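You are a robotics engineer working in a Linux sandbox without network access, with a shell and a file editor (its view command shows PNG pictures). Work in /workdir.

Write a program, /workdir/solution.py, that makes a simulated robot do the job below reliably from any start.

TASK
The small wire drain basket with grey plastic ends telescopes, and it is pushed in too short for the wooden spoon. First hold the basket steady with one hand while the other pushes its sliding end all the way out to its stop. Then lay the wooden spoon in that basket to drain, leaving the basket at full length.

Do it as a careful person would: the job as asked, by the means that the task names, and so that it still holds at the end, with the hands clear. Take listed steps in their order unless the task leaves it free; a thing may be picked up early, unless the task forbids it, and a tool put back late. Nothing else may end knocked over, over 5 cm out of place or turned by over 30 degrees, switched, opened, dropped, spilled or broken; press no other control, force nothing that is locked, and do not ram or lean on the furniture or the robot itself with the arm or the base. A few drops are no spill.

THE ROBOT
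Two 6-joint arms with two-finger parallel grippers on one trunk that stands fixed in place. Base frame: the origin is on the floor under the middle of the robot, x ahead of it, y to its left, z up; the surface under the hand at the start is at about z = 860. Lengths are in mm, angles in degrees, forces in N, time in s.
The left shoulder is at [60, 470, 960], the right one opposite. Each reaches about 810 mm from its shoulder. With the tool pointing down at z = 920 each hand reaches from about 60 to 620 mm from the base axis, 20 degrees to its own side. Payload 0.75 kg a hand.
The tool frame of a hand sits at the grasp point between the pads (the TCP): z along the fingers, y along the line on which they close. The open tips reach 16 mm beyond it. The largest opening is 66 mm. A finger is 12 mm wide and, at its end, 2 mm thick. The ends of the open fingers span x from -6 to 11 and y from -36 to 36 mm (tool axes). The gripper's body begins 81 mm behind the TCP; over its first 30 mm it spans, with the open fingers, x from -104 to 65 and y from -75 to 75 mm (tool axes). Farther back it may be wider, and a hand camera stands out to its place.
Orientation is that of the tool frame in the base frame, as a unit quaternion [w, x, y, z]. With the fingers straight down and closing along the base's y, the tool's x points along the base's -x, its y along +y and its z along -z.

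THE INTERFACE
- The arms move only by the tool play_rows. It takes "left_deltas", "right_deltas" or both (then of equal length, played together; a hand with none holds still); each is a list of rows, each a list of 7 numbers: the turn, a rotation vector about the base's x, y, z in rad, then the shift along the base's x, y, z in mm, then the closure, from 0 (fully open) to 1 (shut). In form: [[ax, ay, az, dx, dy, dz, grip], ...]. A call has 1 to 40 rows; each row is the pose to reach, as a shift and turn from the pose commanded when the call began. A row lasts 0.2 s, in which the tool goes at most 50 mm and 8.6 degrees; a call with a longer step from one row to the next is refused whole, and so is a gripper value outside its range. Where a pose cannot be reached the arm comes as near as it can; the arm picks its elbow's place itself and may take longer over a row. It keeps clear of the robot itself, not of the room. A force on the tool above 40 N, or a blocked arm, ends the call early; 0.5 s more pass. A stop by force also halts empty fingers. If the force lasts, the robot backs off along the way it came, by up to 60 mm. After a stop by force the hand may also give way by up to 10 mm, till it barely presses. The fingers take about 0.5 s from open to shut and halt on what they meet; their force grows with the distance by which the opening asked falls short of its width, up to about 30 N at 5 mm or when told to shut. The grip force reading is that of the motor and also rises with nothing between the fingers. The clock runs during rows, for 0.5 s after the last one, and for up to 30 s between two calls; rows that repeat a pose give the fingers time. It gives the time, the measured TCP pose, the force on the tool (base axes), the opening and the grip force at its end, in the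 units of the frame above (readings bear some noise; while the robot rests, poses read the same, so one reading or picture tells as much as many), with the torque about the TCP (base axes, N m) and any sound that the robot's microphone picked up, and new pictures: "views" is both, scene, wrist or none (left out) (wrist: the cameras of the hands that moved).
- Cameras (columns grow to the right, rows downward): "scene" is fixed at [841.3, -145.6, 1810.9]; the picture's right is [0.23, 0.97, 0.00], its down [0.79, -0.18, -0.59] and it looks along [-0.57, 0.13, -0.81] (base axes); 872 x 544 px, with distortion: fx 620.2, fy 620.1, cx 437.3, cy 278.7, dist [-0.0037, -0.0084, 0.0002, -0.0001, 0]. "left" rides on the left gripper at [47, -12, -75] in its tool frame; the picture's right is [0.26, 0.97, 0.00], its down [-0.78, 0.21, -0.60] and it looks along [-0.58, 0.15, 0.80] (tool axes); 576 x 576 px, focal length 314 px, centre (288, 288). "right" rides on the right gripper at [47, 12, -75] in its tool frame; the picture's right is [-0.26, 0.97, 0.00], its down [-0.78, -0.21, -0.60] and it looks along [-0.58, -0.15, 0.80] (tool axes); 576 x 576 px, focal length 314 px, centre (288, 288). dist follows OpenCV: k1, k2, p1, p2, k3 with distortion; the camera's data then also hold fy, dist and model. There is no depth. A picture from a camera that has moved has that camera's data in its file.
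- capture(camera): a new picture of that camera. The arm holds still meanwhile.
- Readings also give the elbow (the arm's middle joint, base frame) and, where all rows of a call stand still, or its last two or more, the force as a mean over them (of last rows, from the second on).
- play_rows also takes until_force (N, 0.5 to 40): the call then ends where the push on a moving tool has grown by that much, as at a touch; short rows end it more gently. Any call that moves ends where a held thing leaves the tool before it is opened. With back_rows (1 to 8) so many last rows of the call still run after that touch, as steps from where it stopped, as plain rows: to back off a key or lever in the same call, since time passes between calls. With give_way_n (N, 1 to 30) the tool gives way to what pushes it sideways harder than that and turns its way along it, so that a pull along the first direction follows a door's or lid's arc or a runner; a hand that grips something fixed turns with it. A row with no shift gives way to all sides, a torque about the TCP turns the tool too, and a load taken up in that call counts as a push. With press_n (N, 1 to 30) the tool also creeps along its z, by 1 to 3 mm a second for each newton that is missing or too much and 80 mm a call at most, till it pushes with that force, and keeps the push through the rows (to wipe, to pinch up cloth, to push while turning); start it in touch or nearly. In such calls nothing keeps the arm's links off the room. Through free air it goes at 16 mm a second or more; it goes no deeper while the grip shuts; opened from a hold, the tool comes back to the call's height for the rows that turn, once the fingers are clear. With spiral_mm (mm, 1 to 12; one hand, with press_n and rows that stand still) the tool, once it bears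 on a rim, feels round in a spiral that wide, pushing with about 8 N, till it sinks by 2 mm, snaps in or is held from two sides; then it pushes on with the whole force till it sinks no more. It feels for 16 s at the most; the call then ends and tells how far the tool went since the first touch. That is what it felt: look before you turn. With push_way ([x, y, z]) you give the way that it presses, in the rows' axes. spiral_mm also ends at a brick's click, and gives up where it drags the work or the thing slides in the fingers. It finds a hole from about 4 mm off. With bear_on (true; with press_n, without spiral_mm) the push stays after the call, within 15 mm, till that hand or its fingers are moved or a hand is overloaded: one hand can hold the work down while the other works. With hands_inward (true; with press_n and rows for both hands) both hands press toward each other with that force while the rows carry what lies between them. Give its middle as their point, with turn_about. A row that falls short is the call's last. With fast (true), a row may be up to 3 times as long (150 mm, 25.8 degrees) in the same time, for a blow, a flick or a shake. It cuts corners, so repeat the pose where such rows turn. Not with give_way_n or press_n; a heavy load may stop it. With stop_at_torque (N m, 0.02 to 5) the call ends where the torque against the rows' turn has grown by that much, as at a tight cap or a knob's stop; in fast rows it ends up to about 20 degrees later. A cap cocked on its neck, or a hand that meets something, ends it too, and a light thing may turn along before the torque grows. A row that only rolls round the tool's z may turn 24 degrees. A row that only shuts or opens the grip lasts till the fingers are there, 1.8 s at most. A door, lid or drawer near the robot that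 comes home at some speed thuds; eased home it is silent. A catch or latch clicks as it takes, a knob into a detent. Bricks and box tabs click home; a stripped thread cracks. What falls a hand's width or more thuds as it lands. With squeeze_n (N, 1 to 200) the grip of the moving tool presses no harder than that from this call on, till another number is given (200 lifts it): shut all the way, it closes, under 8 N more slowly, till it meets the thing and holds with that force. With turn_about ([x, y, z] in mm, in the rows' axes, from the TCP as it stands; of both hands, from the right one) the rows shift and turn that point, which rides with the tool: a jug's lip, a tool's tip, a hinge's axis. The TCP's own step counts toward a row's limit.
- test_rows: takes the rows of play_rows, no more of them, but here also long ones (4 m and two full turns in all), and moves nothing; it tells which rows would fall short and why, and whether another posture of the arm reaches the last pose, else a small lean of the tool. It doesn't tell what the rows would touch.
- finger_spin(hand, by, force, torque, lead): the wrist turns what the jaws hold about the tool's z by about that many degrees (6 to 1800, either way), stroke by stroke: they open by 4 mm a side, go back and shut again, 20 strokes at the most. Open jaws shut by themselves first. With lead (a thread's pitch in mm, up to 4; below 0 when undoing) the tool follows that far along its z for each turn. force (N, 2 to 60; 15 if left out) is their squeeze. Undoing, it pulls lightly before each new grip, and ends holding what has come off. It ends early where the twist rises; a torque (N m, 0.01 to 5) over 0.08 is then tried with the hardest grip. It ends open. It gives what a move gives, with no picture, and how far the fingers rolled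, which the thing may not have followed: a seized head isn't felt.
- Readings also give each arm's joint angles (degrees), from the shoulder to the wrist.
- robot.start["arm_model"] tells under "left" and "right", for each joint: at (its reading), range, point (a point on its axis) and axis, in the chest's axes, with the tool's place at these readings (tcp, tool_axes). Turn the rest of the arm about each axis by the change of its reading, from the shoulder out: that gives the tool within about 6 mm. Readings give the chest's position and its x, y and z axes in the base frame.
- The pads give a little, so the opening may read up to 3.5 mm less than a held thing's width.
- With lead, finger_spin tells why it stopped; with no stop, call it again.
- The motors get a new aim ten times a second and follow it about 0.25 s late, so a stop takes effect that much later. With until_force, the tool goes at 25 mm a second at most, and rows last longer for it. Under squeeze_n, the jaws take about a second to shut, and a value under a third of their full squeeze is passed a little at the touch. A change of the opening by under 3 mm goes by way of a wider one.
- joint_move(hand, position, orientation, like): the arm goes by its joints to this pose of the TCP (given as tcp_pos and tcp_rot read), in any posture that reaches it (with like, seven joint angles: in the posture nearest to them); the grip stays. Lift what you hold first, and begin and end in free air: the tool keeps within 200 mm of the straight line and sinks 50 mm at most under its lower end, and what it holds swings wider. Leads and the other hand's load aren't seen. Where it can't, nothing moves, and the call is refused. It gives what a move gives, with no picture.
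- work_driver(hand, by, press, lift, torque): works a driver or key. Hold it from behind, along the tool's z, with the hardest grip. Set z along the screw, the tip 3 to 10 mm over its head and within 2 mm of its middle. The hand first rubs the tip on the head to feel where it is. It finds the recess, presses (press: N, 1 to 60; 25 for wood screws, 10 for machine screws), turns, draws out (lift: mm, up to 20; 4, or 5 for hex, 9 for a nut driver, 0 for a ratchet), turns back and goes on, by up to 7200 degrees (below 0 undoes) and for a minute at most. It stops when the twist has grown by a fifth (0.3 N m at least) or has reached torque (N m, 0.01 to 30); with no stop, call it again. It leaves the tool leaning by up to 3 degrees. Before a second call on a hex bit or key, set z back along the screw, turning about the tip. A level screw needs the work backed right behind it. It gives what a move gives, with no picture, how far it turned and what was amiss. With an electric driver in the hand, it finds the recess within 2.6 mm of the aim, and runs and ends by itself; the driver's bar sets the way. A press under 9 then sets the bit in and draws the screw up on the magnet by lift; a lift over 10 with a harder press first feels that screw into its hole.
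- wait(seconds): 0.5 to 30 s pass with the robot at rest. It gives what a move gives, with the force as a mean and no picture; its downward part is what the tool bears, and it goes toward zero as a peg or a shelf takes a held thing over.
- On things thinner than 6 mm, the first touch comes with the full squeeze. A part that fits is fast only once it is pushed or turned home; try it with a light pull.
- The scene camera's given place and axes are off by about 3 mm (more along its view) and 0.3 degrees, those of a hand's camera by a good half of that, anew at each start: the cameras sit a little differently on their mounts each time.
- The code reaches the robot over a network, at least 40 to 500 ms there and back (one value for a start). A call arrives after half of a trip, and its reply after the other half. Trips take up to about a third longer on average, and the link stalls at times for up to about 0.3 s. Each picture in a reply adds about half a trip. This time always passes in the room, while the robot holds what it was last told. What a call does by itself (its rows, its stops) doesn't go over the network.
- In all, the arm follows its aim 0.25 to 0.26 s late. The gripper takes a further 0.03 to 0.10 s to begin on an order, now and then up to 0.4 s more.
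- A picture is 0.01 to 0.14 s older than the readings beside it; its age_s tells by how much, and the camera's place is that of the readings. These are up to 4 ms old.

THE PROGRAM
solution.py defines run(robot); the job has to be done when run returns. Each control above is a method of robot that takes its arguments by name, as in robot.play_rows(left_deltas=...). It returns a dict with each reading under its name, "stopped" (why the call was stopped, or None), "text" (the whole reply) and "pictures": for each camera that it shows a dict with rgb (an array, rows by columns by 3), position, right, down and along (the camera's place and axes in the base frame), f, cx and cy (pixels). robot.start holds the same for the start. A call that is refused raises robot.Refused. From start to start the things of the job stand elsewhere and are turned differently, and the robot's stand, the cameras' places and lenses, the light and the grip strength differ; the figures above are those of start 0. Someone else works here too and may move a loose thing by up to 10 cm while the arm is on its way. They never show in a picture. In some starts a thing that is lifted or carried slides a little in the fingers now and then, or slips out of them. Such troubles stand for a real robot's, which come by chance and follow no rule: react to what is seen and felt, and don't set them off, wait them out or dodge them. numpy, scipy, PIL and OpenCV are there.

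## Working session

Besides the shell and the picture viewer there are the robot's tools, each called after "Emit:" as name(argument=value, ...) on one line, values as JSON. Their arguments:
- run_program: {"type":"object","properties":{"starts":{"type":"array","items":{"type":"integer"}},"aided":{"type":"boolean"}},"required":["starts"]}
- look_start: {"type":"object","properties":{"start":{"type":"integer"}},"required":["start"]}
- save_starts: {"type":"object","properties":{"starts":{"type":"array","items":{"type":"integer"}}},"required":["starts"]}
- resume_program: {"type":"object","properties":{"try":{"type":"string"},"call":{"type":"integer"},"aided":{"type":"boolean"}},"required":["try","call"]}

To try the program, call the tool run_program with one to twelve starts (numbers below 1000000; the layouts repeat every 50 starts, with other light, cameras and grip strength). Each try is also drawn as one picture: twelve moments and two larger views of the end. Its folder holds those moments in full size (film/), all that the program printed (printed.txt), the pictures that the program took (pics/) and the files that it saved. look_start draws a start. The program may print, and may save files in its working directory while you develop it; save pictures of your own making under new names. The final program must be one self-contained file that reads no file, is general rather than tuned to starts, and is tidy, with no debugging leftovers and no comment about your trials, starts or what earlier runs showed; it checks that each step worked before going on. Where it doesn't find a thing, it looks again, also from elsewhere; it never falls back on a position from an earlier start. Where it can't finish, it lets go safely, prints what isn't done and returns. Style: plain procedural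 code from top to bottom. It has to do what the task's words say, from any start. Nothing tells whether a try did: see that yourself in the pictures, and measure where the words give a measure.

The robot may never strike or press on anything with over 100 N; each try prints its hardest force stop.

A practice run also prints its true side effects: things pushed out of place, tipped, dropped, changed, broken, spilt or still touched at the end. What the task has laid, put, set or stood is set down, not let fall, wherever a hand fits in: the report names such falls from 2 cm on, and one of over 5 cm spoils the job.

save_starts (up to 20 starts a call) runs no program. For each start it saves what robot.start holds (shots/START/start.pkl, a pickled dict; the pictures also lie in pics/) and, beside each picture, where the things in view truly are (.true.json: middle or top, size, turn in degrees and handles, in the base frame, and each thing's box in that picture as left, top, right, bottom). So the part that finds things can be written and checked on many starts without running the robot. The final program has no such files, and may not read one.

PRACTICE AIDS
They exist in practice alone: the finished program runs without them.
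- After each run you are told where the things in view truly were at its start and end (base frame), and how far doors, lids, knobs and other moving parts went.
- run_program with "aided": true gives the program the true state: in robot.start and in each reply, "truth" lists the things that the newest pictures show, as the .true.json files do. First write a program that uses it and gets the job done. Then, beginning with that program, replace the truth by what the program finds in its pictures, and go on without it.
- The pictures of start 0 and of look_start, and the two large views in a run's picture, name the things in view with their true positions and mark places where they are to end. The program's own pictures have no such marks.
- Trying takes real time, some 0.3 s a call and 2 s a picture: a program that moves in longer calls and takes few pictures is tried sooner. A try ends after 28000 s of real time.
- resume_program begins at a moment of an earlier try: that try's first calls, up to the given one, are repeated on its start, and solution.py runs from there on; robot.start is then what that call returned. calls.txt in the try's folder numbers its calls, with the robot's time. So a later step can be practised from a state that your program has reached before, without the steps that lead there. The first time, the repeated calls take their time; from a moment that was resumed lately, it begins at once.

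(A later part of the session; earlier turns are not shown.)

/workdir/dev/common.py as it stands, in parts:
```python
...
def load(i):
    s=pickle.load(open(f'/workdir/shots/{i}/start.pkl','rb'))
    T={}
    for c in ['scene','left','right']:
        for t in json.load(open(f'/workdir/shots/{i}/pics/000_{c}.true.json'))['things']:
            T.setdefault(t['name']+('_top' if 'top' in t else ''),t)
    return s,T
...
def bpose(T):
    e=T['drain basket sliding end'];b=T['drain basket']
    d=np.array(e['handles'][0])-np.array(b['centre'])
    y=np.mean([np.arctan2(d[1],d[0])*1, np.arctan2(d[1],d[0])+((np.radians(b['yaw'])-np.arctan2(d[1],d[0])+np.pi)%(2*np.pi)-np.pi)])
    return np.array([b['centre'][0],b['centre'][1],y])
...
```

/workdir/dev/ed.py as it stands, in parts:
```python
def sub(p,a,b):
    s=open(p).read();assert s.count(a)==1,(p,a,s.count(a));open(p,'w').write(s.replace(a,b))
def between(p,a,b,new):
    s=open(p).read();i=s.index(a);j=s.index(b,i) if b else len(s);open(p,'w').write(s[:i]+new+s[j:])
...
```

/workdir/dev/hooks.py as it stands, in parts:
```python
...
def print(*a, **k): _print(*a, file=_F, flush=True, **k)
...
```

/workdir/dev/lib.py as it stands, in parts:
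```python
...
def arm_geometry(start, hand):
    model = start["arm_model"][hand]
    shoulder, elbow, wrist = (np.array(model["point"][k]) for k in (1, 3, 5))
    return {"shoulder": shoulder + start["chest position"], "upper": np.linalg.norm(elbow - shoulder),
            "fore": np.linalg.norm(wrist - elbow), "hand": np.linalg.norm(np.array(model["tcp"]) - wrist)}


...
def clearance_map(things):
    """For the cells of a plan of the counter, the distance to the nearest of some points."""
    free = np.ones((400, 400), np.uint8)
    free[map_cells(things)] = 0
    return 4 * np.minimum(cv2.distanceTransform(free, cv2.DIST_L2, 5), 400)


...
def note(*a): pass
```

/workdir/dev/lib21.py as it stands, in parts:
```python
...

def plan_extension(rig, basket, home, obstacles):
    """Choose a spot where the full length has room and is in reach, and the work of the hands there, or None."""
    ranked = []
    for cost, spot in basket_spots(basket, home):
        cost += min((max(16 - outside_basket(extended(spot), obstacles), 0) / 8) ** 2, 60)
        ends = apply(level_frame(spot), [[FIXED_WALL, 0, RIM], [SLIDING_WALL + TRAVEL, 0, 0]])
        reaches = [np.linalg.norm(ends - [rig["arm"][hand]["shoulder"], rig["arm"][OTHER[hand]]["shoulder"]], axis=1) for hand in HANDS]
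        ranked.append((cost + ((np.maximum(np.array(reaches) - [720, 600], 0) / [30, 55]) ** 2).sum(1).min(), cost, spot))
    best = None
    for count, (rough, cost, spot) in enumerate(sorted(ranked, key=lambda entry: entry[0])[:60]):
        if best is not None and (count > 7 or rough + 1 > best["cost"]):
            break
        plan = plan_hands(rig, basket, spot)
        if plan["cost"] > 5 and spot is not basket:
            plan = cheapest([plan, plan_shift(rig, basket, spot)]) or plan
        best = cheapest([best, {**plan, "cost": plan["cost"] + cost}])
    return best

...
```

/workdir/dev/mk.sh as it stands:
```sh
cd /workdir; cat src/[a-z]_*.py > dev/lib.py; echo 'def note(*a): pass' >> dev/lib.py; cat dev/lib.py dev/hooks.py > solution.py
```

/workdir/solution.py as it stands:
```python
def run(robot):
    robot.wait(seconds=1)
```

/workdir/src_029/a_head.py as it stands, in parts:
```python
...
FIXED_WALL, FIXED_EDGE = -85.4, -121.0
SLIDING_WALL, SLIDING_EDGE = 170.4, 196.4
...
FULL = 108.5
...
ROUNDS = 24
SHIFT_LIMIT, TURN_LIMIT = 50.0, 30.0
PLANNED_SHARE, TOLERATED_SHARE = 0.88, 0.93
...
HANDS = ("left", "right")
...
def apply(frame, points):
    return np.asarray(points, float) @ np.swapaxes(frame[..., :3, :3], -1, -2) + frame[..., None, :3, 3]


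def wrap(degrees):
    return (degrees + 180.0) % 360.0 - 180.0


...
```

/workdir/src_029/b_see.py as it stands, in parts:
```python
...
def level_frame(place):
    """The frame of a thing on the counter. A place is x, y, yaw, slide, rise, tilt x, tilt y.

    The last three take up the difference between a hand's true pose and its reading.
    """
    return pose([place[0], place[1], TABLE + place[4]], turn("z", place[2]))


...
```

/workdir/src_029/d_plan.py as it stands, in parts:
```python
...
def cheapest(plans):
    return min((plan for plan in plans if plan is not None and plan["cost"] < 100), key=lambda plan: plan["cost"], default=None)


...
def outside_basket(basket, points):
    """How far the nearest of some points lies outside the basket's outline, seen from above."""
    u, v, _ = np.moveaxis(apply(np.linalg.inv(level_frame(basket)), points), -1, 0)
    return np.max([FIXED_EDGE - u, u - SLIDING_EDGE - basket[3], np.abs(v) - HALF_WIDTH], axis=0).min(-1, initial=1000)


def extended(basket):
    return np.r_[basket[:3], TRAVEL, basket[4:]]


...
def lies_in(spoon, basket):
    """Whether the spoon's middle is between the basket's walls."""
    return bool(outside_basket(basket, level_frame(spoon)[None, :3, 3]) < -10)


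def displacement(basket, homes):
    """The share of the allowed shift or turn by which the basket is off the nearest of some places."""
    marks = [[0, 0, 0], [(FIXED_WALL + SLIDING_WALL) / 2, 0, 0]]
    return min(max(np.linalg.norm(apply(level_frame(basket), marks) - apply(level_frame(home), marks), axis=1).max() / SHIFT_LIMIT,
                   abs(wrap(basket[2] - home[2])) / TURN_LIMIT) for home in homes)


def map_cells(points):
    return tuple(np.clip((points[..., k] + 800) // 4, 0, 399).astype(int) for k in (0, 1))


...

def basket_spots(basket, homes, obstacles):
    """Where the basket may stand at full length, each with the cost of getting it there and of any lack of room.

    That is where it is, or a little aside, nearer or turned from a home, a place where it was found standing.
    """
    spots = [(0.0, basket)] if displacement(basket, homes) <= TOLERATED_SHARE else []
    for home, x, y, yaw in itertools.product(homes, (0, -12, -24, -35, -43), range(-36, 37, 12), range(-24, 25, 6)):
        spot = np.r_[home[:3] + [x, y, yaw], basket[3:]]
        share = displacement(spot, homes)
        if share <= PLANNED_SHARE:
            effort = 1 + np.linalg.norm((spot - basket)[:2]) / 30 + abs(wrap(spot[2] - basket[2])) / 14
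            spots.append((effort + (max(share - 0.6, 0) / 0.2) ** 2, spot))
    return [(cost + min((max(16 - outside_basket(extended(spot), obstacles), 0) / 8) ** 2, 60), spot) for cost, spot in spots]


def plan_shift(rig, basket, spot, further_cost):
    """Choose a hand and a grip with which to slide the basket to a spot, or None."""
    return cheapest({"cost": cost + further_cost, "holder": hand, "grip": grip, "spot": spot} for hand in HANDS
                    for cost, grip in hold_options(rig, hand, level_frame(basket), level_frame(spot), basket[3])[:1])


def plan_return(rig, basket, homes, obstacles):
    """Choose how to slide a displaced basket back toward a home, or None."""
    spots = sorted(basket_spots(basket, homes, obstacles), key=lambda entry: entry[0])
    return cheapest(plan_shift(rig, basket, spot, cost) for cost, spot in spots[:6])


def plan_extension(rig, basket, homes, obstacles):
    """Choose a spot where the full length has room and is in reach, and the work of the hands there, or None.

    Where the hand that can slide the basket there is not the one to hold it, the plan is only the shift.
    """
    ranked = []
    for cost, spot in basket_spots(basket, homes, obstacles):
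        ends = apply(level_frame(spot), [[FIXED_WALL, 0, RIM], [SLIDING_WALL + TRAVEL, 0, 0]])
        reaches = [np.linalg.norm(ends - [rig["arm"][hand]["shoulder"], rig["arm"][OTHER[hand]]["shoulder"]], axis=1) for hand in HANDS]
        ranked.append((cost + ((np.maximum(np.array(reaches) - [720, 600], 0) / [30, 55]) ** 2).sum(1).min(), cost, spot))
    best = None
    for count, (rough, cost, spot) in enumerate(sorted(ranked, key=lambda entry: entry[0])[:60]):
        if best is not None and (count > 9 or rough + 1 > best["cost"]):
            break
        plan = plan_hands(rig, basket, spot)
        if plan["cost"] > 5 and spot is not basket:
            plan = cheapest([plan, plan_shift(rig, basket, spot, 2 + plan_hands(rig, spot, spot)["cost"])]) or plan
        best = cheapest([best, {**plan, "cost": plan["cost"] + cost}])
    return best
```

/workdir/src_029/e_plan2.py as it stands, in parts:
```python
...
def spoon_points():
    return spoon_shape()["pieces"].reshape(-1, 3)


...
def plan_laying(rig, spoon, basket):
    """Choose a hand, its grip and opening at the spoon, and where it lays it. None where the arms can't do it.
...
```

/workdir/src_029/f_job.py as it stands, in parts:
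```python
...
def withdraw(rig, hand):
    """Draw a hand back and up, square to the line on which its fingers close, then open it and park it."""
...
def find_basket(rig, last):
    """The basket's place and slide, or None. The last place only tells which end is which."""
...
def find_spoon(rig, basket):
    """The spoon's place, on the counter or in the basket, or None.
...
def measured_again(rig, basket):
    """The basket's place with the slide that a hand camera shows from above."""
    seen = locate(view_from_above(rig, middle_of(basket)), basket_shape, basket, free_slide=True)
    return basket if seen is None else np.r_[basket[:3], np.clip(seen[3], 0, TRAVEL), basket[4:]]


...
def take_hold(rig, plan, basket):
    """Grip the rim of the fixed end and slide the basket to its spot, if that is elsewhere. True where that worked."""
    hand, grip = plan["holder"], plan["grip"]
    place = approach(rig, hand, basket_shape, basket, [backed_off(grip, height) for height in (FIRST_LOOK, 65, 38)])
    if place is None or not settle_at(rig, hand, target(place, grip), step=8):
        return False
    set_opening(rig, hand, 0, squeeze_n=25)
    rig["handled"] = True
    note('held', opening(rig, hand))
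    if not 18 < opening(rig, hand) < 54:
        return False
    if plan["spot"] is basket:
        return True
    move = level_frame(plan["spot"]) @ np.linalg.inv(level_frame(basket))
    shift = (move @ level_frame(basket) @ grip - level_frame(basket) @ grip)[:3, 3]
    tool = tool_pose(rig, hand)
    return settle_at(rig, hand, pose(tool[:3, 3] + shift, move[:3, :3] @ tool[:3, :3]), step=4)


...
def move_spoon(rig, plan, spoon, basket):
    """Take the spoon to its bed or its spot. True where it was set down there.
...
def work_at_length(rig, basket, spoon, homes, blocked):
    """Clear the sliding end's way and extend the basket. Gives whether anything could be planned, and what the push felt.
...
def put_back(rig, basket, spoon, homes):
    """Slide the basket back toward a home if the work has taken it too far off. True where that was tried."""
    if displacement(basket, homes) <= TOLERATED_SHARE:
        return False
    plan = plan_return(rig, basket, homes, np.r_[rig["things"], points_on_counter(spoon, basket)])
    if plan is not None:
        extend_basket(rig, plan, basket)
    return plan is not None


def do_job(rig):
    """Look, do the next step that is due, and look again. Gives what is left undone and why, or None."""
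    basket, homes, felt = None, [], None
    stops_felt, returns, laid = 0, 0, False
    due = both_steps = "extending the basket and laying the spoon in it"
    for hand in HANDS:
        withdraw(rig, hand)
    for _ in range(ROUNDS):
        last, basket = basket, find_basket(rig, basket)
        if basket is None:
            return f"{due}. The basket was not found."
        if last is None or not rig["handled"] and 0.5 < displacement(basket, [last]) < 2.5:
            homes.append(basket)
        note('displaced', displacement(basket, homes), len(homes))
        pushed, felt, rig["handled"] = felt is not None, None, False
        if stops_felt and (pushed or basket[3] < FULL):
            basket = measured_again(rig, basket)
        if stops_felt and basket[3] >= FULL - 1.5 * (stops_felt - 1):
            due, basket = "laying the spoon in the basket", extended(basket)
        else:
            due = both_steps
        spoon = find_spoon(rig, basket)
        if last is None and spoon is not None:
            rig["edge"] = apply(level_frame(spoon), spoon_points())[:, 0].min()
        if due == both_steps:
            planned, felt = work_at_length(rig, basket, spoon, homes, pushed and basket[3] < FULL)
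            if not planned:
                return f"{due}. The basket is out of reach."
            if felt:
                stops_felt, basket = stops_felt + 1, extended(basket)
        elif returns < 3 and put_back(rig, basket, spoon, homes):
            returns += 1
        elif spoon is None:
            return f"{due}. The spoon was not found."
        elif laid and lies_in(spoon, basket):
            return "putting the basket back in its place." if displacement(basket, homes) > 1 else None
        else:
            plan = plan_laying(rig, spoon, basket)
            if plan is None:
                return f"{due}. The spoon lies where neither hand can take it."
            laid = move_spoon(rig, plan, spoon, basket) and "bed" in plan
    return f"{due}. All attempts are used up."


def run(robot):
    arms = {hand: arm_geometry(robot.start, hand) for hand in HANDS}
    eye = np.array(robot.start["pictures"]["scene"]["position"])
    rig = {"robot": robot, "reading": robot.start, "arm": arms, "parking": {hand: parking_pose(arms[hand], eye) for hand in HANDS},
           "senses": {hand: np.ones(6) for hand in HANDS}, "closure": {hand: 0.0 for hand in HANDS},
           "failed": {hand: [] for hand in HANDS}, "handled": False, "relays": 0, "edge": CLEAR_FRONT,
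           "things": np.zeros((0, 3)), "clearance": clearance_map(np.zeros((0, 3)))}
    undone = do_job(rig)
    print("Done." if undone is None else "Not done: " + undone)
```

```bash
cd /workdir && cat dev/ed.py && cat > /tmp/e1.py <<'EOF'
import sys; sys.path.insert(0,'dev')
from ed import *
between(d,'def displacement(basket, homes):','def map_cells(','''def displacement(basket, home):
    """The share of the allowed shift or turn by which the basket is off its home, the place where it first stood."""
    marks = [[0, 0, 0], [(FIXED_WALL + SLIDING_WALL) / 2, 0, 0]]
    shifts = np.linalg.norm(apply(level_frame(basket), marks) - apply(level_frame(home), marks), axis=1)
    return max(shifts.max() / SHIFT_LIMIT, abs(wrap(basket[2] - home[2])) / TURN_LIMIT)


''')
between(d,'def basket_spots(basket, homes, obstacles):','def plan_shift(','''def basket_spots(basket, home, obstacles):
    """Where the basket may stand at full length, each with the cost of getting it there and of any lack of room.

    That is where it is, or a little aside, nearer or turned from its home.
    """
    spots = [(20.0 * (displacement(basket, home) > TOLERATED_SHARE), basket)]
    for x, y, yaw in itertools.product((0, -12, -24, -35, -43), range(-36, 37, 12), range(-24, 25, 6)):
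        spot = np.r_[home[:3] + [x, y, yaw], basket[3:]]
        share = displacement(spot, home)
        if share <= PLANNED_SHARE:
            effort = 1 + np.linalg.norm((spot - basket)[:2]) / 30 + abs(wrap(spot[2] - basket[2])) / 14
            spots.append((effort + (max(share - 0.6, 0) / 0.2) ** 2, spot))
    return [(cost + min((max(16 - outside_basket(extended(spot), obstacles), 0) / 8) ** 2, 60), spot) for cost, spot in spots]


''')
between(d,'def plan_return(','def plan_extension(','''def plan_return(rig, basket, home, obstacles):
    """Choose how to slide a displaced basket back toward its home, or None."""
    spots = sorted(basket_spots(basket, home, obstacles)[1:], key=lambda entry: entry[0])
    return cheapest(plan_shift(rig, basket, spot, cost) for cost, spot in spots[:8])


''')
sub(d,'def plan_extension(rig, basket, homes, obstacles):','def plan_extension(rig, basket, home, obstacles):')
sub(d,'in basket_spots(basket, homes, obstacles):','in basket_spots(basket, home, obstacles):')
sub(f,'    rig["handled"] = True\n','')
sub(f,'"handled": False, ','')
EOF
python3 /tmp/e1.py; grep -n "homes\|handled" src/*.py dev/t_*.py; cat dev/t_droop.py
```

```text
def sub(p,a,b):
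    s=open(p).read();assert s.count(a)==1,(p,a,s.count(a));open(p,'w').write(s.replace(a,b))
def between(p,a,b,new):
    s=open(p).read();i=s.index(a);j=s.index(b,i) if b else len(s);open(p,'w').write(s[:i]+new+s[j:])
h='src/a_head.py';v='src/b_see.py';c='src/c_move.py';d='src/d_plan.py';e='src/e_plan2.py';f='src/f_job.py'
src/f_job.py:307:def work_at_length(rig, basket, spoon, homes, blocked):
src/f_job.py:324:    plan = plan_extension(rig, basket, homes, obstacles)
src/f_job.py:327:    note('room then', float(outside_basket(extended(plan['spot']), obstacles)), displacement(plan['spot'], homes))
src/f_job.py:331:def put_back(rig, basket, spoon, homes):
src/f_job.py:333:    if displacement(basket, homes) <= TOLERATED_SHARE:
src/f_job.py:335:    plan = plan_return(rig, basket, homes, np.r_[rig["things"], points_on_counter(spoon, basket)])
src/f_job.py:343:    basket, homes, felt = None, [], None
src/f_job.py:352:        if last is None or not rig["handled"] and 0.5 < displacement(basket, [last]) < 2.5:
src/f_job.py:353:            homes.append(basket)
src/f_job.py:354:        note('displaced', displacement(basket, homes), len(homes))
src/f_job.py:355:        pushed, felt, rig["handled"] = felt is not None, None, False
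src/f_job.py:366:            planned, felt = work_at_length(rig, basket, spoon, homes, pushed and basket[3] < FULL)
src/f_job.py:371:        elif returns < 3 and put_back(rig, basket, spoon, homes):
src/f_job.py:376:            return "putting the basket back in its place." if displacement(basket, homes) > 1 else None
dev/t_ext.py:6:    b=np.r_[tb['centre'][:2],tb['yaw'],0,0,0,0];home=np.r_[tr[0],tr[1],np.degrees(tr[2]),0,0,0,0];homes=[home]+[b]*int(displacement(b,[home])>.5)
dev/t_ext.py:9:    p=plan_extension(rig,b,homes,P)
dev/t_ext.py:10:    print(k,'L',i,len(homes),'room',round(outside_basket(extended(b),P)),end=' ')
dev/t_ext.py:15:    print('->',round(outside_basket(extended(p['spot']),P)),(p['spot']-b)[:3].round(),'disp',round(displacement(p['spot'],homes),2),'cost',round(p['cost'],1),p['holder'],f"v{g[1,3]:.0f}",g[:3,2].round(2),x,round(time.time()-t0,1),flush=True)
import sys,time; sys.path.insert(0,'dev')
from common import *
from lib import *
import inspect
rng=np.random.default_rng(int(sys.argv[1]));rows=[]
NEW='held' in inspect.signature(level_route).parameters
def check(rig,p,sp,b):
    arm=rig['arm'][p['hand']];pick=level_frame(sp)@p['grip']
    goal=level_frame(b)@shifted(p['bed']@p['grip'],[0,0,CARRY-FLOOR]) if 'bed' in p else shifted(p['spot']@p['grip'],[0,0,60])
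    held=apply(np.linalg.inv(p['grip']),spoon_points())
    if NEW:
        start=shifted(pick,way_out(rig,p,pick,b)+[0,0,LIFT]);path=level_route(arm,start,goal,held,b)
    else:
        start=shifted(pick,[np.clip(outside_basket(b,apply(pick,held))-35,0,20),0,85]);path=level_route(arm,start,goal,TABLE+CARRY+TIP+30)
    tol=90
    for t in range(0,90,3):
        hit=False
        for s in (-1,1):
            H=(held-[0,0,10])@turn('y',s*t).T+[0,0,10]
            P=apply(np.linalg.inv(level_frame(b))@path,H)
            far=SLIDING_EDGE+b[3];u,v,z=P[...,0],np.abs(P[...,1]),P[...,2]
            inb=(u>FIXED_EDGE-3)&(u<far+3)&(v<HALF_WIDTH+3)&(z<RIM+2)&((u<FIXED_WALL)|(u>SLIDING_WALL+b[3])|(v>79))
            hit|=inb.any()
        if hit: tol=t;break
    edge=sp0[0]-30
    risk=(np.exp(-np.maximum(path[:,0,3]-edge,0)/(0.4*(path[:,2,3]-TABLE)))).sum()
    F=path@np.linalg.inv(p['grip']);turned=abs(np.unwrap(np.arctan2(F[:,1,0],F[:,0,0]))[[0,-1]]@[-1,1])*57.3
    rows.append((tol,len(path),risk,turned,strain(arm,path).max(),p['cost'],'bed' in p,path[:,2,3].max()-TABLE))
    return f"{'B' if 'bed' in p else 's'}{p['cost']:.1f}(tol{tol},n{len(path)},r{risk:.0f},t{turned:.0f},st{strain(arm,path).max():.0f})"
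for i in range(39-int(sys.argv[1]),-1,-2):
    s,T=load(i);tr=bpose(T);t=T['wooden spoon'];sp0=t['centre']
    rig={'arm':{h:arm_geometry(s,h) for h in HANDS},'failed':{h:[] for h in HANDS},'relays':0}
    rig['edge']=apply(level_frame(np.r_[t['centre'][:2],t['yaw'],0,0,0,0.]),spoon_points())[:,0].min()
    b=np.array([tr[0],tr[1],np.degrees(tr[2]),110,0,0,0]);o=[]
    sp=np.array([*t['centre'][:2],t['yaw'],0,0,0,0.])
    if outside_basket(b,apply(level_frame(sp),spoon_points()))<12: continue
    x='';t0=time.time()
    for _ in range(3):
        p=plan_laying(rig,sp,b)
        if p is None: x+='NONE';break
        x+=check(rig,p,sp,b)
        rig['relays']=0 if 'bed' in p else rig['relays']+1
        if 'bed' in p: break
        sp=np.r_[p['spot'][:2,3],np.degrees(np.arctan2(p['spot'][1,0],p['spot'][0,0])),0,0,0,0]
    print(i,x,f'{time.time()-t0:.0f}s',flush=True)
R=np.array(rows,float);print('mean',R.mean(0).round(1),'min tol',np.sort(R[:,0])[:6])
```

```bash
cd /workdir && cat > /tmp/e2.py <<'EOF'
import sys; sys.path.insert(0,'dev')
from ed import *
s=open(f).read().replace('homes','home');open(f,'w').write(s)
sub(f,'''    """Slide the basket back toward a home if the work has taken it too far off. True where that was tried."""''','''    """Slide the basket back toward its home if it stands too far off. True where that was tried."""''')
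between(f,'def do_job(rig):','def run(robot):','''def do_job(rig):
    """Look, do the next step that is due, and look again. Gives what is left undone and why, or None."""
    basket, home, felt = None, None, None
    stops_felt, returns, laid = 0, 0, False
    due = both_steps = "extending the basket and laying the spoon in it"
    for hand in HANDS:
        withdraw(rig, hand)
    for _ in range(ROUNDS):
        basket = find_basket(rig, basket)
        if basket is None:
            return f"{due}. The basket was not found."
        pushed, felt = felt is not None, None
        if stops_felt and (pushed or basket[3] < FULL):
            basket = measured_again(rig, basket)
        if stops_felt and basket[3] >= FULL - 1.5 * (stops_felt - 1):
            due, basket = "laying the spoon in the basket", extended(basket)
        else:
            due = both_steps
        spoon = find_spoon(rig, basket)
        if home is None:
            home = basket
            if spoon is not None:
                rig["edge"] = apply(level_frame(spoon), spoon_points())[:, 0].min()
        note('displaced', displacement(basket, home))
        if returns < 4 and put_back(rig, basket, spoon, home):
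            returns += 1
        elif due == both_steps:
            planned, felt = work_at_length(rig, basket, spoon, home, pushed and basket[3] < FULL)
            if not planned:
                return f"{due}. The basket is out of reach."
            if felt:
                stops_felt, basket = stops_felt + 1, extended(basket)
        elif spoon is None:
            return f"{due}. The spoon was not found."
        elif laid and lies_in(spoon, basket):
            return "putting the basket back in its place." if displacement(basket, home) > 1 else None
        else:
            plan = plan_laying(rig, spoon, basket)
            if plan is None:
                return f"{due}. The spoon lies where neither hand can take it."
            laid = move_spoon(rig, plan, spoon, basket) and "bed" in plan
    return f"{due}. All attempts are used up."


''')
between(d,'def plan_return(','def plan_extension(','''def plan_return(rig, basket, home, obstacles):
    """Choose how to slide a displaced basket back to its home, else halfway there, or None."""
    spots = [(cost + 3 * displacement(spot, home) ** 2, spot) for cost, spot in basket_spots(basket, home, obstacles)[1:]]
    spots = sorted(spots, key=lambda entry: entry[0])[:8]
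    change = spots[0][1] - basket
    change[2] = wrap(change[2])
    return cheapest(plan_shift(rig, basket, spot, cost) for cost, spot in (*spots, (spots[0][0] + 10, basket + change / 2)))


''')
EOF
python3 /tmp/e2.py; sh dev/mk.sh; cat dev/common.py; cat dev/t_ext.py; ls dev
```

```text
import json,pickle,numpy as np,cv2
def load(i):
    s=pickle.load(open(f'/workdir/shots/{i}/start.pkl','rb'))
    T={}
    for c in ['scene','left','right']:
        for t in json.load(open(f'/workdir/shots/{i}/pics/000_{c}.true.json'))['things']:
            T.setdefault(t['name']+('_top' if 'top' in t else ''),t)
    return s,T
def proj(p,P):
    P=np.asarray(P,float)-p['position']
    x=P@p['right'];y=P@p['down'];z=P@p['along']
    x=x/z;y=y/z
    if p.get('dist') is not None:
        k1,k2,p1,p2,k3=p['dist'];r2=x*x+y*y
        k=1+k1*r2+k2*r2*r2+k3*r2**3
        x,y=x*k+2*p1*x*y+p2*(r2+2*x*x),y*k+p1*(r2+2*y*y)+2*p2*x*y
    return np.stack([p['cx']+p['f']*x,p['cy']+p.get('fy',p['f'])*y],-1)
def bpose(T):
    e=T['drain basket sliding end'];b=T['drain basket']
    d=np.array(e['handles'][0])-np.array(b['centre'])
    y=np.mean([np.arctan2(d[1],d[0])*1, np.arctan2(d[1],d[0])+((np.radians(b['yaw'])-np.arctan2(d[1],d[0])+np.pi)%(2*np.pi)-np.pi)])
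    return np.array([b['centre'][0],b['centre'][1],y])
def bworld(pose,P,z0=860):
    P=np.asarray(P,float);c,s=np.cos(pose[2]),np.sin(pose[2])
    return np.stack([pose[0]+c*P[...,0]-s*P[...,1],pose[1]+s*P[...,0]+c*P[...,1],z0+P[...,2]],-1)
import sys,time; sys.path.insert(0,'dev')
from views import *
S=pickle.load(open('dev/surveys.pkl','rb'))
for k in list(map(int,sys.argv[2:]))[int(sys.argv[1])::2]:
    e=S[k];V=viewof(e);i=int(e['run'].split('start')[1])%50;s,T=load(i);tb=e['truth']['drain basket'];tr=bpose(T)
    b=np.r_[tb['centre'][:2],tb['yaw'],0,0,0,0];home=np.r_[tr[0],tr[1],np.degrees(tr[2]),0,0,0,0];homes=[home]+[b]*int(displacement(b,[home])>.5)
    P=apply(level_frame(b),things_beyond(V,e['place']));P=P[P[:,0]>300];t0=time.time()
    rig={'arm':{h:arm_geometry(s,h) for h in HANDS},'failed':{h:[] for h in HANDS},'clearance':clearance_map(P)}
    p=plan_extension(rig,b,homes,P)
    print(k,'L',i,len(homes),'room',round(outside_basket(extended(b),P)),end=' ')
    if p is None: print('NONE',time.time()-t0);continue
    g=p['grip'];x=''
    if 'touch' in p:
        t=p['touch'];body=apply(level_frame(p['spot'])@shifted(t,[110,0,0]),body_points());x=f"push w{p['width']} v{t[1,3]:.0f} z{t[:3,2].round(2)} clr{rig['clearance'][map_cells(body)].min():.0f}"
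    print('->',round(outside_basket(extended(p['spot']),P)),(p['spot']-b)[:3].round(),'disp',round(displacement(p['spot'],homes),2),'cost',round(p['cost'],1),p['holder'],f"v{g[1,3]:.0f}",g[:3,2].round(2),x,round(time.time()-t0,1),flush=True)
D.pkl
an2.py
an3.py
blue.py
brief.py
calib.py
check.py
common.py
drop.py
drop2.py
ed.py
exp1.py
exp2.py
exp3.py
exp4.py
ext_ov.py
final.py
fit0.py
grip.py
hooks.py
kin.py
lib.py
lib21.py
m0.png
m1.png
m2.png
mk.sh
model.py
mont.py
montage.py
o0
o0.txt
o1
o1.txt
ov.py
rect.py
rect2.py
sc.py
slips.py
sp0.py
sum.sh
surveys.py
t1.py
t2.py
t3.py
t_22.py
t_all.py
t_carry.py
t_case.py
t_droop.py
t_ext.py
t_gain.py
t_lay.py
t_mc.py
t_near.py
t_none.py
t_obs.py
t_obs2.py
t_obs3.py
t_obs4.py
t_p5.py
t_park.py
t_plan.py
t_scene.py
tab.py
views.py
x_balance.py
x_blind.py
x_look.py
x_moves.py
z.png
zoom.py
```

```bash
cd /workdir && cat > dev/t_ret.py <<'EOF'
import sys,time; sys.path.insert(0,'dev')
from common import *
from lib import *
rng=np.random.default_rng(int(sys.argv[1]));none=half=n=0
for i in range(39-int(sys.argv[1]),-1,-2):
    s,T=load(i);tr=bpose(T);x=''
    rig={'arm':{h:arm_geometry(s,h) for h in HANDS},'failed':{h:[] for h in HANDS},'clearance':clearance_map(np.zeros((0,3)))}
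    home=np.array([tr[0],tr[1],np.degrees(tr[2]),0,0,0,0]);t0=time.time()
    for a in np.arange(0,360,60)+rng.uniform(0,60):
        r=rng.uniform(60,100)
        b=home+[r*np.cos(np.radians(a)),r*np.sin(np.radians(a)),rng.uniform(-17,17),110*(rng.random()<.3),0,0,0]
        p=plan_return(rig,b,home,np.zeros((0,3)));n+=1
        if p is None: none+=1;x+=f' NONE({b[:3].round()})'
        else: x+=f" {p['holder'][0]}{p['cost']:.0f}/{displacement(p['spot'],home):.2f}"
    print(i,home[:3].round(),x,f'{(time.time()-t0)/6:.1f}s',flush=True)
print(n,none)
EOF
export OMP_NUM_THREADS=1; python3 dev/t_ret.py 0 > dev/o0.txt & python3 dev/t_ret.py 1 > dev/o1.txt; wait; cat dev/o0.txt dev/o1.txt
```

```text
39 [390. 210. -78.]  l4/0.40 l5/0.54 l4/0.24 l5/0.49 l3/0.24 l4/0.00 4.2s
37 [493. 120. 179.]  l10/0.42 l7/0.24 l8/0.40 l7/0.25 l8/0.33 l14/0.24 1.5s
35 [510. 117. -90.]  l4/0.24 l4/0.26 l5/0.33 l3/0.40 l4/0.49 l5/0.40 2.6s
33 [454. 230. -91.]  l6/0.40 l6/0.40 l4/0.24 l5/0.40 l4/0.50 l5/0.00 3.2s
31 [ 487.  139. -127.]  l7/0.40 l7/0.24 l6/0.24 l5/0.54 l5/0.60 l5/0.40 2.1s
29 [494. 147.  20.]  l4/0.41 l4/0.34 l4/0.40 l4/0.34 l3/0.24 l3/0.20 3.1s
27 [453. 118.   8.]  l4/0.41 l4/0.48 l4/0.40 l4/0.40 l4/0.42 l4/0.00 3.2s
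25 [467.  17.  91.]  r4/0.24 r5/0.49 r4/0.24 r3/0.34 r4/0.53 r5/0.40 2.7s
23 [ 442.   27. -131.]  l7/0.20 l8/0.40 l4/0.34 l4/0.48 l5/0.35 l6/0.24 1.9s
21 [460.  31. 103.]  r4/0.27 r4/0.24 r5/0.33 r3/0.40 r4/0.49 r5/0.00 3.0s
19 [411.  96. -32.]  l4/0.00 l4/0.24 l4/0.43 l4/0.40 l3/0.24 l5/0.40 6.0s
17 [ 389.  153. -162.]  l7/0.24 l8/0.42 l7/0.24 l6/0.60 l7/0.48 l7/0.00 3.0s
15 [511.  55. 176.]  l13/0.24 l8/0.54 l9/0.57 l9/0.51 NONE([529. -42. 186.]) NONE([598.  24. 179.]) 1.3s
13 [488.  25.  88.]  r4/0.50 r4/0.50 r4/0.24 r3/0.26 r4/0.26 r4/0.20 2.6s
11 [526.  93.  83.]  l5/0.24 l6/0.49 r5/0.33 r5/0.34 r5/0.48 r6/0.00 2.5s
9 [464. -35. 106.]  r4/0.24 r3/0.27 r4/0.24 r4/0.40 r5/0.40 r5/0.40 2.6s
7 [500. -94.  98.]  r5/0.24 r4/0.26 r4/0.40 r4/0.40 r4/0.51 r4/0.00 2.7s
5 [ 506.  232. -106.]  l7/0.20 l7/0.28 l8/0.28 l5/0.39 l5/0.34 l7/0.48 2.5s
3 [ 439.  174. -175.]  l7/0.24 l7/0.24 l8/0.48 l7/0.24 l7/0.33 l8/0.24 2.9s
1 [522.  82. -92.]  l5/0.26 l3/0.24 l5/0.42 l4/0.40 l4/0.25 l4/0.00 2.6s
120 2
38 [ 508. -103.   70.]  r5/0.40 r3/0.24 r4/0.34 r4/0.34 r4/0.29 r3/0.00 4.1s
36 [510. 117. -90.]  l5/0.20 l5/0.53 l4/0.41 l4/0.24 l4/0.25 l6/0.40 2.9s
34 [449. 144. -90.]  l4/0.26 l4/0.26 l4/0.34 l3/0.40 l4/0.49 l4/0.40 3.2s
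32 [396. 188.  31.]  l4/0.24 l3/0.32 l4/0.24 l4/0.40 l3/0.24 l4/0.00 3.9s
30 [453.  82. -83.]  l5/0.40 l4/0.25 l3/0.48 l4/0.48 l3/0.24 l5/0.40 3.1s
28 [447.   5. -76.]  l3/0.28 l4/0.28 l4/0.34 l3/0.24 l5/0.27 l3/0.27 3.2s
26 [476. 100. 128.]  r7/0.30 l7/0.54 r6/0.24 r4/0.34 r4/0.48 r7/0.00 1.4s
24 [378. 223. -28.]  l4/0.32 l4/0.32 l3/0.24 l3/0.34 l3/0.24 l4/0.40 5.4s
22 [501. 263.  17.]  l5/0.40 l3/0.24 l4/0.34 l4/0.34 l4/0.24 l4/0.40 4.8s
20 [489.  90. 102.]  r6/0.27 l5/0.60 r5/0.34 r4/0.54 r3/0.24 r5/0.40 2.8s
18 [467. 141. -94.]  l5/0.27 l3/0.24 l4/0.42 l4/0.34 l4/0.51 l5/0.20 3.2s
16 [455. -31.  89.]  r4/0.40 r4/0.24 r3/0.40 r4/0.48 r3/0.24 r4/0.26 3.8s
14 [ 453.   80. -104.]  l5/0.20 l4/0.49 l4/0.34 l5/0.41 l4/0.48 l4/0.24 2.5s
12 [489. 176.  84.]  l6/0.20 l3/0.24 l3/0.34 l3/0.48 l5/0.51 r5/0.51 3.0s
10 [ 441.  130. -105.]  l5/0.20 l4/0.28 l5/0.34 l4/0.24 l3/0.34 l4/0.27 2.9s
8 [491. 225.  13.]  l4/0.41 l4/0.48 l4/0.40 l4/0.40 l3/0.42 l4/0.00 4.8s
6 [488.  10.  87.]  r6/0.40 r5/0.49 r4/0.34 r4/0.42 r4/0.54 r4/0.40 2.6s
4 [465. 144. -79.]  l5/0.40 l4/0.50 l3/0.34 l4/0.33 l4/0.53 l4/0.27 3.7s
2 [421.  67.   2.]  l3/0.00 l4/0.24 l4/0.34 l4/0.26 l4/0.33 l4/0.42 4.6s
0 [451. 157. 104.]  l8/0.20 l4/0.53 l4/0.34 l4/0.48 r5/0.54 r6/0.51 3.1s
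120 0
```

```bash
cd /workdir && sh dev/mk.sh && for s in 208 202 224 327; do head -6 runs/029_start$s/calls.txt | tr '\n' ';'; echo; done
```

```text
1 2.6 s play_rows;2 3.6 s play_rows;3 5.8 s play_rows;4 7.0 s play_rows;5 7.2 s capture;6 11.1 s capture;
1 4.3 s play_rows;2 5.3 s play_rows;3 9.7 s play_rows;4 10.6 s play_rows;5 10.8 s capture;6 19.4 s capture;
1 3.5 s play_rows;2 4.7 s play_rows;3 6.1 s play_rows;4 7.2 s play_rows;5 7.6 s capture;6 12.9 s capture;
1 3.5 s play_rows;2 4.3 s play_rows;3 8.9 s play_rows;4 9.7 s play_rows;5 9.7 s capture;6 16.0 s capture;
```

Emit:
resume_program(try="029_start208", call=1, aided=true)

```text
start 208: the program crashed; ended at 3 s after 0 calls; force stops 0; side effects: none; picture: runs/032_start208/film.png
truly, at the start (base frame, mm): drain basket middle [491.0, 225.0, 900.0], turned 13.0 degrees; drain basket sliding end middle [587.0, 247.0, 894.0], slid to -0.0 (shut 0.0, open 110.0); wooden spoon middle [296.0, -61.0, 869.0], turned -99.0 degrees; drain basket top [532.0, 234.0, 871.0], turned 13.0 degrees; small plate middle [597.0, -350.0, 876.0], turned -160.0 degrees; small plate middle [598.0, -350.0, 870.0], turned 180.0 degrees
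truly, at the end (base frame, mm): drain basket middle [491.0, 225.0, 900.0], turned 13.0 degrees; drain basket sliding end middle [587.0, 247.0, 894.0], slid to -0.0 (shut 0.0, open 110.0); wooden spoon middle [296.0, -61.0, 869.0], turned -99.0 degrees; drain basket top [532.0, 234.0, 871.0], turned 13.0 degrees; slice of bread middle [630.0, 516.0, 873.0]; bread plate middle [630.0, 515.0, 870.0], turned 180.0 degrees; small plate middle [597.0, -350.0, 876.0], turned -160.0 degrees; small plate middle [598.0, -350.0, 870.0], turned 180.0 degrees; dishcloth middle [584.0, 681.0, 863.0]
truly, parts that move: drain basket sliding end slides from 0 (shut) to 110 (open) mm: -0 at the start, -0 to -0 on the way, -0 at the end
Traceback (most recent call last):
  File "solution.py", line 1447, in run
    try: _run(spy)
         ~~~~^^^^^
  File "solution.py", line 1391, in run
    eye = np.array(robot.start["pictures"]["scene"]["position"])
                   ~~~~~~~~~~~~~~~~~~~~~~~^^^^^^^^^
KeyError: 'scene'
```

Emit:
resume_program(try="029_start208", call=5, aided=true)

```text
start 208: the program ran to its end; ended at 426 s after 144 calls; force stops 0; side effects: none; picture: runs/033_start208/film.png
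truly, at the start (base frame, mm): drain basket middle [491.0, 225.0, 900.0], turned 13.0 degrees; drain basket sliding end middle [587.0, 247.0, 894.0], slid to -0.0 (shut 0.0, open 110.0); wooden spoon middle [296.0, -61.0, 869.0], turned -99.0 degrees; drain basket top [532.0, 234.0, 871.0], turned 13.0 degrees; small plate middle [597.0, -350.0, 876.0], turned -160.0 degrees; small plate middle [598.0, -350.0, 870.0], turned 180.0 degrees
truly, at the end (base frame, mm): drain basket middle [481.0, 239.0, 900.0], turned 20.0 degrees; drain basket sliding end middle [677.0, 311.0, 894.0], slid to 110.0 (shut 0.0, open 110.0); wooden spoon middle [581.0, 268.0, 877.0], turned 21.0 degrees; drain basket top [521.0, 254.0, 871.0], turned 20.0 degrees; slice of bread middle [630.0, 516.0, 873.0]; bread plate middle [630.0, 515.0, 870.0], turned 180.0 degrees; dishcloth middle [584.0, 681.0, 863.0]
truly, parts that move: drain basket sliding end slides from 0 (shut) to 110 (open) mm: -0 at the start, -0.3 to 110 on the way, 110 at the end; toaster lever slides from 0 (shut) to 76 (open) mm: -0 at the start, -0 to -0 on the way, -0 at the end; toaster cancel button slides from 0 (shut) to 2 (open) mm: -0 at the start, -0 to -0 on the way, -0 at the end; toaster browning dial turns from 0 (shut) to 250 (open) degrees: 100 at the start, 100 to 100 on the way, 100 at the end; tea drawer slides from 0 (shut) to 420 (open) mm: 0 at the start, 0 to 0 on the way, 0 at the end
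```

```bash
cd /workdir && grep -vE "^\s+\[[0-9]+\]|touch|  again" runs/033_start208/debug.txt | cut -c1-200
```

```text
find_basket [494.3 225.5 13.3 -0.1 0.0 0.0 0.0] 0.89  | B491,225,13,-0 S296,-61,869,-99,0
find_spoon [303.8 -58.9 -98.7 0.0 0.0 0.0 0.0] 0.93 
displaced 0.00 
locate h basket_shape [495.6 230.4 13.2 0.0 -8.8 -0.1 1.4] 0.80 
room -30.40 
room then 34.99 0.56 
extend right 8.11 26 [-24.0 0.0 12.0] 
locate h basket_shape [497.6 220.2 12.3 0.0 -4.3 1.7 2.3] 0.83 
locate h basket_shape [494.3 207.4 13.2 0.0 6.0 6.6 5.5] 0.07  | B416,287,1,0 S296,-61,869,-99,0
find_basket [419.2 285.4 1.2 0.4 0.0 0.0 0.0] 0.80 
find_spoon [303.7 -58.7 -98.7 0.0 0.0 0.0 0.0] 0.93 
displaced 1.92 
extend left 5.71 sh [63.0 -47.9 18.1] 
locate h basket_shape [418.4 293.8 1.4 0.4 -4.2 2.0 -0.8] 0.90 
locate h basket_shape [418.9 293.3 1.2 0.4 -4.0 1.9 -0.7] 0.88 
locate h basket_shape [419.0 292.6 1.3 0.4 -3.4 1.9 -0.5] 0.84 
held 31.50  | B415,287,1,-0 S296,-61,869,-99,0
find_basket [480.3 240.3 19.7 0.1 0.0 0.0 0.0] 0.89  | B476,240,19,-0 S296,-61,869,-99,0
find_spoon [303.8 -58.9 -98.7 0.0 0.0 0.0 0.0] 0.93 
displaced 0.49 
locate h basket_shape [475.5 254.1 20.3 0.1 -6.2 -2.3 -0.4] 0.89 
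room 16.70 
room then 16.70 0.49 
extend right 7.81 26 [0.0 0.0 0.0] 
locate h basket_shape [484.9 236.3 18.6 0.1 -2.9 2.3 3.1] 0.60 
locate h basket_shape [483.5 238.9 18.7 0.1 -2.7 2.3 3.0] 0.67 
locate h basket_shape [482.4 238.9 18.6 0.1 -0.6 2.2 3.2] 0.69 
held 26.40  | B477,240,19,-0 S296,-61,869,-99,0
locate h basket_shape [480.8 242.6 20.5 0.1 -0.1 1.6 -1.1] 0.86  | B477,240,20,-0 S296,-61,869,-99,0
locate h basket_shape [482.6 241.7 20.3 0.1 1.5 1.5 -0.5] 0.78 
  push -8.42 6.00 3.25  | B480,239,20,106 S296,-61,869,-99,0
  push -3.69 4.73 4.04  | B482,238,20,110 S296,-61,869,-99,0
  push -3.50 0.19 6.73  | B485,236,20,110 S296,-61,869,-99,0
  backed 4.82  | B482,238,20,110 S296,-61,869,-99,0
find_basket [485.5 239.6 20.3 109.6 0.0 0.0 0.0] 0.75  | B482,239,20,110 S296,-61,869,-99,0
locate h basket_shape [484.4 242.4 20.8 109.5 -3.8 0.6 0.5] 0.85 
find_spoon [303.8 -58.9 -98.7 0.0 0.0 0.0 0.0] 0.93 
displaced 0.43 
move left 0.72 True [-23.3 0.0 17.1] [0.2 0.0 -1.0] 50.00 [97.5 0.0 11.0] 
locate h spoon_shape [303.2 -54.7 -99.1 0.0 -3.5 1.5 0.1] 0.97 
locate h spoon_shape [301.7 -55.6 -99.1 0.0 -2.8 2.1 -0.3] 0.96 
locate h spoon_shape [301.4 -56.1 -99.4 0.0 -2.9 1.9 -0.5] 0.96 
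gripped 15.90  | B482,239,20,110 S294,-60,869,-99,0
      TEXT stopped in row 9 (left hand): the held thing left the tool; the commanded pose is now the measured one
lifted 0.00  | B482,239,20,110 S312,-53,869,-100,0
released False 
find_basket [485.6 239.5 20.3 109.6 0.0 0.0 0.0] 0.75 
find_spoon [320.0 -50.8 -99.5 0.0 0.0 0.0 0.0] 0.93 
displaced 0.43 
move left 0.95 True [-23.3 0.0 17.1] [0.2 0.0 -1.0] 50.00 [97.5 0.0 11.0] 
locate h spoon_shape [318.7 -47.3 -99.9 0.0 -3.4 1.8 -0.1] 0.97 
locate h spoon_shape [317.8 -47.9 -100.0 0.0 -2.7 2.0 -0.5] 0.96 
locate h spoon_shape [317.7 -47.9 -100.1 0.0 -2.5 2.0 -0.5] 0.96 
gripped 15.90  | B482,239,20,110 S311,-53,869,-99,0
lifted 15.90  | B482,239,20,110 S325,-52,916,-100,0
locate h basket_shape [482.7 236.8 20.8 110.0 -4.7 2.7 -0.5] 0.82  | B482,239,20,110 S581,271,971,20,6
locate h basket_shape [485.7 234.7 21.4 110.0 -4.7 4.6 -0.6] 0.66  | B482,239,20,110 S579,268,910,21,4
released True  | B481,239,20,110 S581,268,877,21,2
find_basket [485.2 239.5 20.5 109.5 0.0 0.0 0.0] 0.69 
find_spoon [581.7 284.4 18.9 0.0 0.0 0.0 0.0] 0.93 
displaced 0.44 
Done.
```

Emit:
resume_program(try="029_start327", call=5, aided=true)

```text
start 327: the program ran to its end; ended at 616 s after 271 calls; force stops 0; side effects: none; picture: runs/034_start327/film.png
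truly, at the start (base frame, mm): drain basket middle [453.0, 118.0, 900.0], turned 8.0 degrees; drain basket sliding end middle [551.0, 133.0, 894.0], slid to -0.0 (shut 0.0, open 110.0); wooden spoon middle [297.0, -238.0, 869.0], turned -83.0 degrees; drain basket top [495.0, 125.0, 871.0], turned 8.0 degrees; toaster browning dial middle [602.0, -110.0, 898.0], turned to 100.0 degrees (shut 0.0, open 250.0); toaster cancel button middle [605.0, -50.0, 898.0], slid to -0.0 (shut 0.0, open 2.0); slice of bread middle [580.0, 416.0, 873.0]; bread plate middle [580.0, 415.0, 870.0], turned 180.0 degrees
truly, at the end (base frame, mm): drain basket middle [485.0, 115.0, 900.0], turned 29.0 degrees; drain basket sliding end middle [669.0, 215.0, 894.0], slid to 110.0 (shut 0.0, open 110.0); wooden spoon middle [590.0, 167.0, 877.0], turned 17.0 degrees; drain basket top [522.0, 135.0, 871.0], turned 29.0 degrees; small plate middle [547.0, -450.0, 876.0], turned -160.0 degrees; small plate middle [548.0, -450.0, 870.0], turned 180.0 degrees; dishcloth middle [534.0, 581.0, 863.0]; slice of bread middle [580.0, 416.0, 873.0]; bread plate middle [580.0, 415.0, 870.0], turned 180.0 degrees
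truly, parts that move: drain basket sliding end slides from 0 (shut) to 110 (open) mm: -0 at the start, -0 to 110 on the way, 110 at the end; toaster browning dial turns from 0 (shut) to 250 (open) degrees: 100 at the start, 100 to 100 on the way, 100 at the end; toaster cancel button slides from 0 (shut) to 2 (open) mm: -0 at the start, -0 to -0 on the way, -0 at the end; toaster lever slides from 0 (shut) to 76 (open) mm: -0 at the start, -0 to -0 on the way, -0 at the end; tea drawer slides from 0 (shut) to 420 (open) mm: 0 at the start, 0 to 0 on the way, 0 at the end
```

Emit:
resume_program(try="029_start224", call=5, aided=true)

```text
start 224: the program ran to its end; ended at 555 s after 205 calls; force stops 0; side effects: none; picture: runs/035_start224/film.png
truly, at the start (base frame, mm): drain basket middle [378.0, 224.0, 900.0], turned -28.0 degrees; drain basket sliding end middle [466.0, 177.0, 894.0], slid to -0.0 (shut 0.0, open 110.0); wooden spoon middle [274.0, -185.0, 869.0], turned -74.0 degrees; drain basket top [415.0, 204.0, 871.0], turned -28.0 degrees; small plate middle [547.0, -350.0, 876.0], turned -160.0 degrees; small plate middle [548.0, -350.0, 870.0], turned 180.0 degrees
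truly, at the end (base frame, mm): drain basket middle [359.0, 238.0, 900.0], turned -5.0 degrees; drain basket sliding end middle [567.0, 220.0, 894.0], slid to 110.0 (shut 0.0, open 110.0); wooden spoon middle [465.0, 219.0, 877.0], turned -3.0 degrees; drain basket top [401.0, 234.0, 871.0], turned -5.0 degrees; small plate middle [547.0, -350.0, 876.0], turned -160.0 degrees; small plate middle [548.0, -350.0, 870.0], turned 180.0 degrees; slice of bread middle [580.0, 516.0, 873.0]; bread plate middle [580.0, 515.0, 870.0], turned 180.0 degrees
truly, parts that move: drain basket sliding end slides from 0 (shut) to 110 (open) mm: -0 at the start, -0.8 to 110 on the way, 110 at the end; toaster lever slides from 0 (shut) to 76 (open) mm: -0 at the start, -0 to -0 on the way, -0 at the end; toaster cancel button slides from 0 (shut) to 2 (open) mm: -0 at the start, -0 to -0 on the way, -0 at the end; toaster browning dial turns from 0 (shut) to 250 (open) degrees: 100 at the start, 100 to 100 on the way, 100 at the end; tea drawer slides from 0 (shut) to 420 (open) mm: 0 at the start, 0 to 0 on the way, 0 at the end
```

Emit:
resume_program(try="029_start202", call=5, aided=true)

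```text
start 202: the program ran to its end; ended at 489 s after 149 calls; force stops 0; side effects: none; picture: runs/036_start202/film.png
truly, at the start (base frame, mm): drain basket middle [421.0, 67.0, 900.0], turned 2.0 degrees; drain basket sliding end middle [520.0, 70.0, 894.0], slid to -0.0 (shut 0.0, open 110.0); wooden spoon middle [295.0, -188.0, 869.0], turned -90.0 degrees; drain basket top [463.0, 68.0, 871.0], turned 2.0 degrees; toaster cancel button middle [605.0, -100.0, 898.0], slid to -0.0 (shut 0.0, open 2.0); toaster browning dial middle [601.0, -160.0, 898.0], turned to 100.0 degrees (shut 0.0, open 250.0)
truly, at the end (base frame, mm): drain basket middle [408.0, 76.0, 900.0], turned 21.0 degrees; drain basket sliding end middle [604.0, 150.0, 894.0], slid to 110.0 (shut 0.0, open 110.0); wooden spoon middle [500.0, 106.0, 879.0], turned 16.0 degrees; drain basket top [448.0, 91.0, 871.0], turned 21.0 degrees; dishcloth middle [534.0, 530.0, 863.0]; small plate middle [547.0, -500.0, 876.0], turned -160.0 degrees; small plate middle [548.0, -500.0, 870.0], turned 180.0 degrees; slice of bread middle [580.0, 366.0, 873.0]; bread plate middle [580.0, 365.0, 870.0], turned 180.0 degrees
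truly, parts that move: drain basket sliding end slides from 0 (shut) to 110 (open) mm: -0 at the start, -0.6 to 110 on the way, 110 at the end; toaster cancel button slides from 0 (shut) to 2 (open) mm: -0 at the start, -0 to -0 on the way, -0 at the end; toaster browning dial turns from 0 (shut) to 250 (open) degrees: 100 at the start, 100 to 100 on the way, 100 at the end; toaster lever slides from 0 (shut) to 76 (open) mm: -0 at the start, -0 to -0 on the way, -0 at the end; tea drawer slides from 0 (shut) to 420 (open) mm: 0 at the start, 0 to 0 on the way, 0 at the end
```

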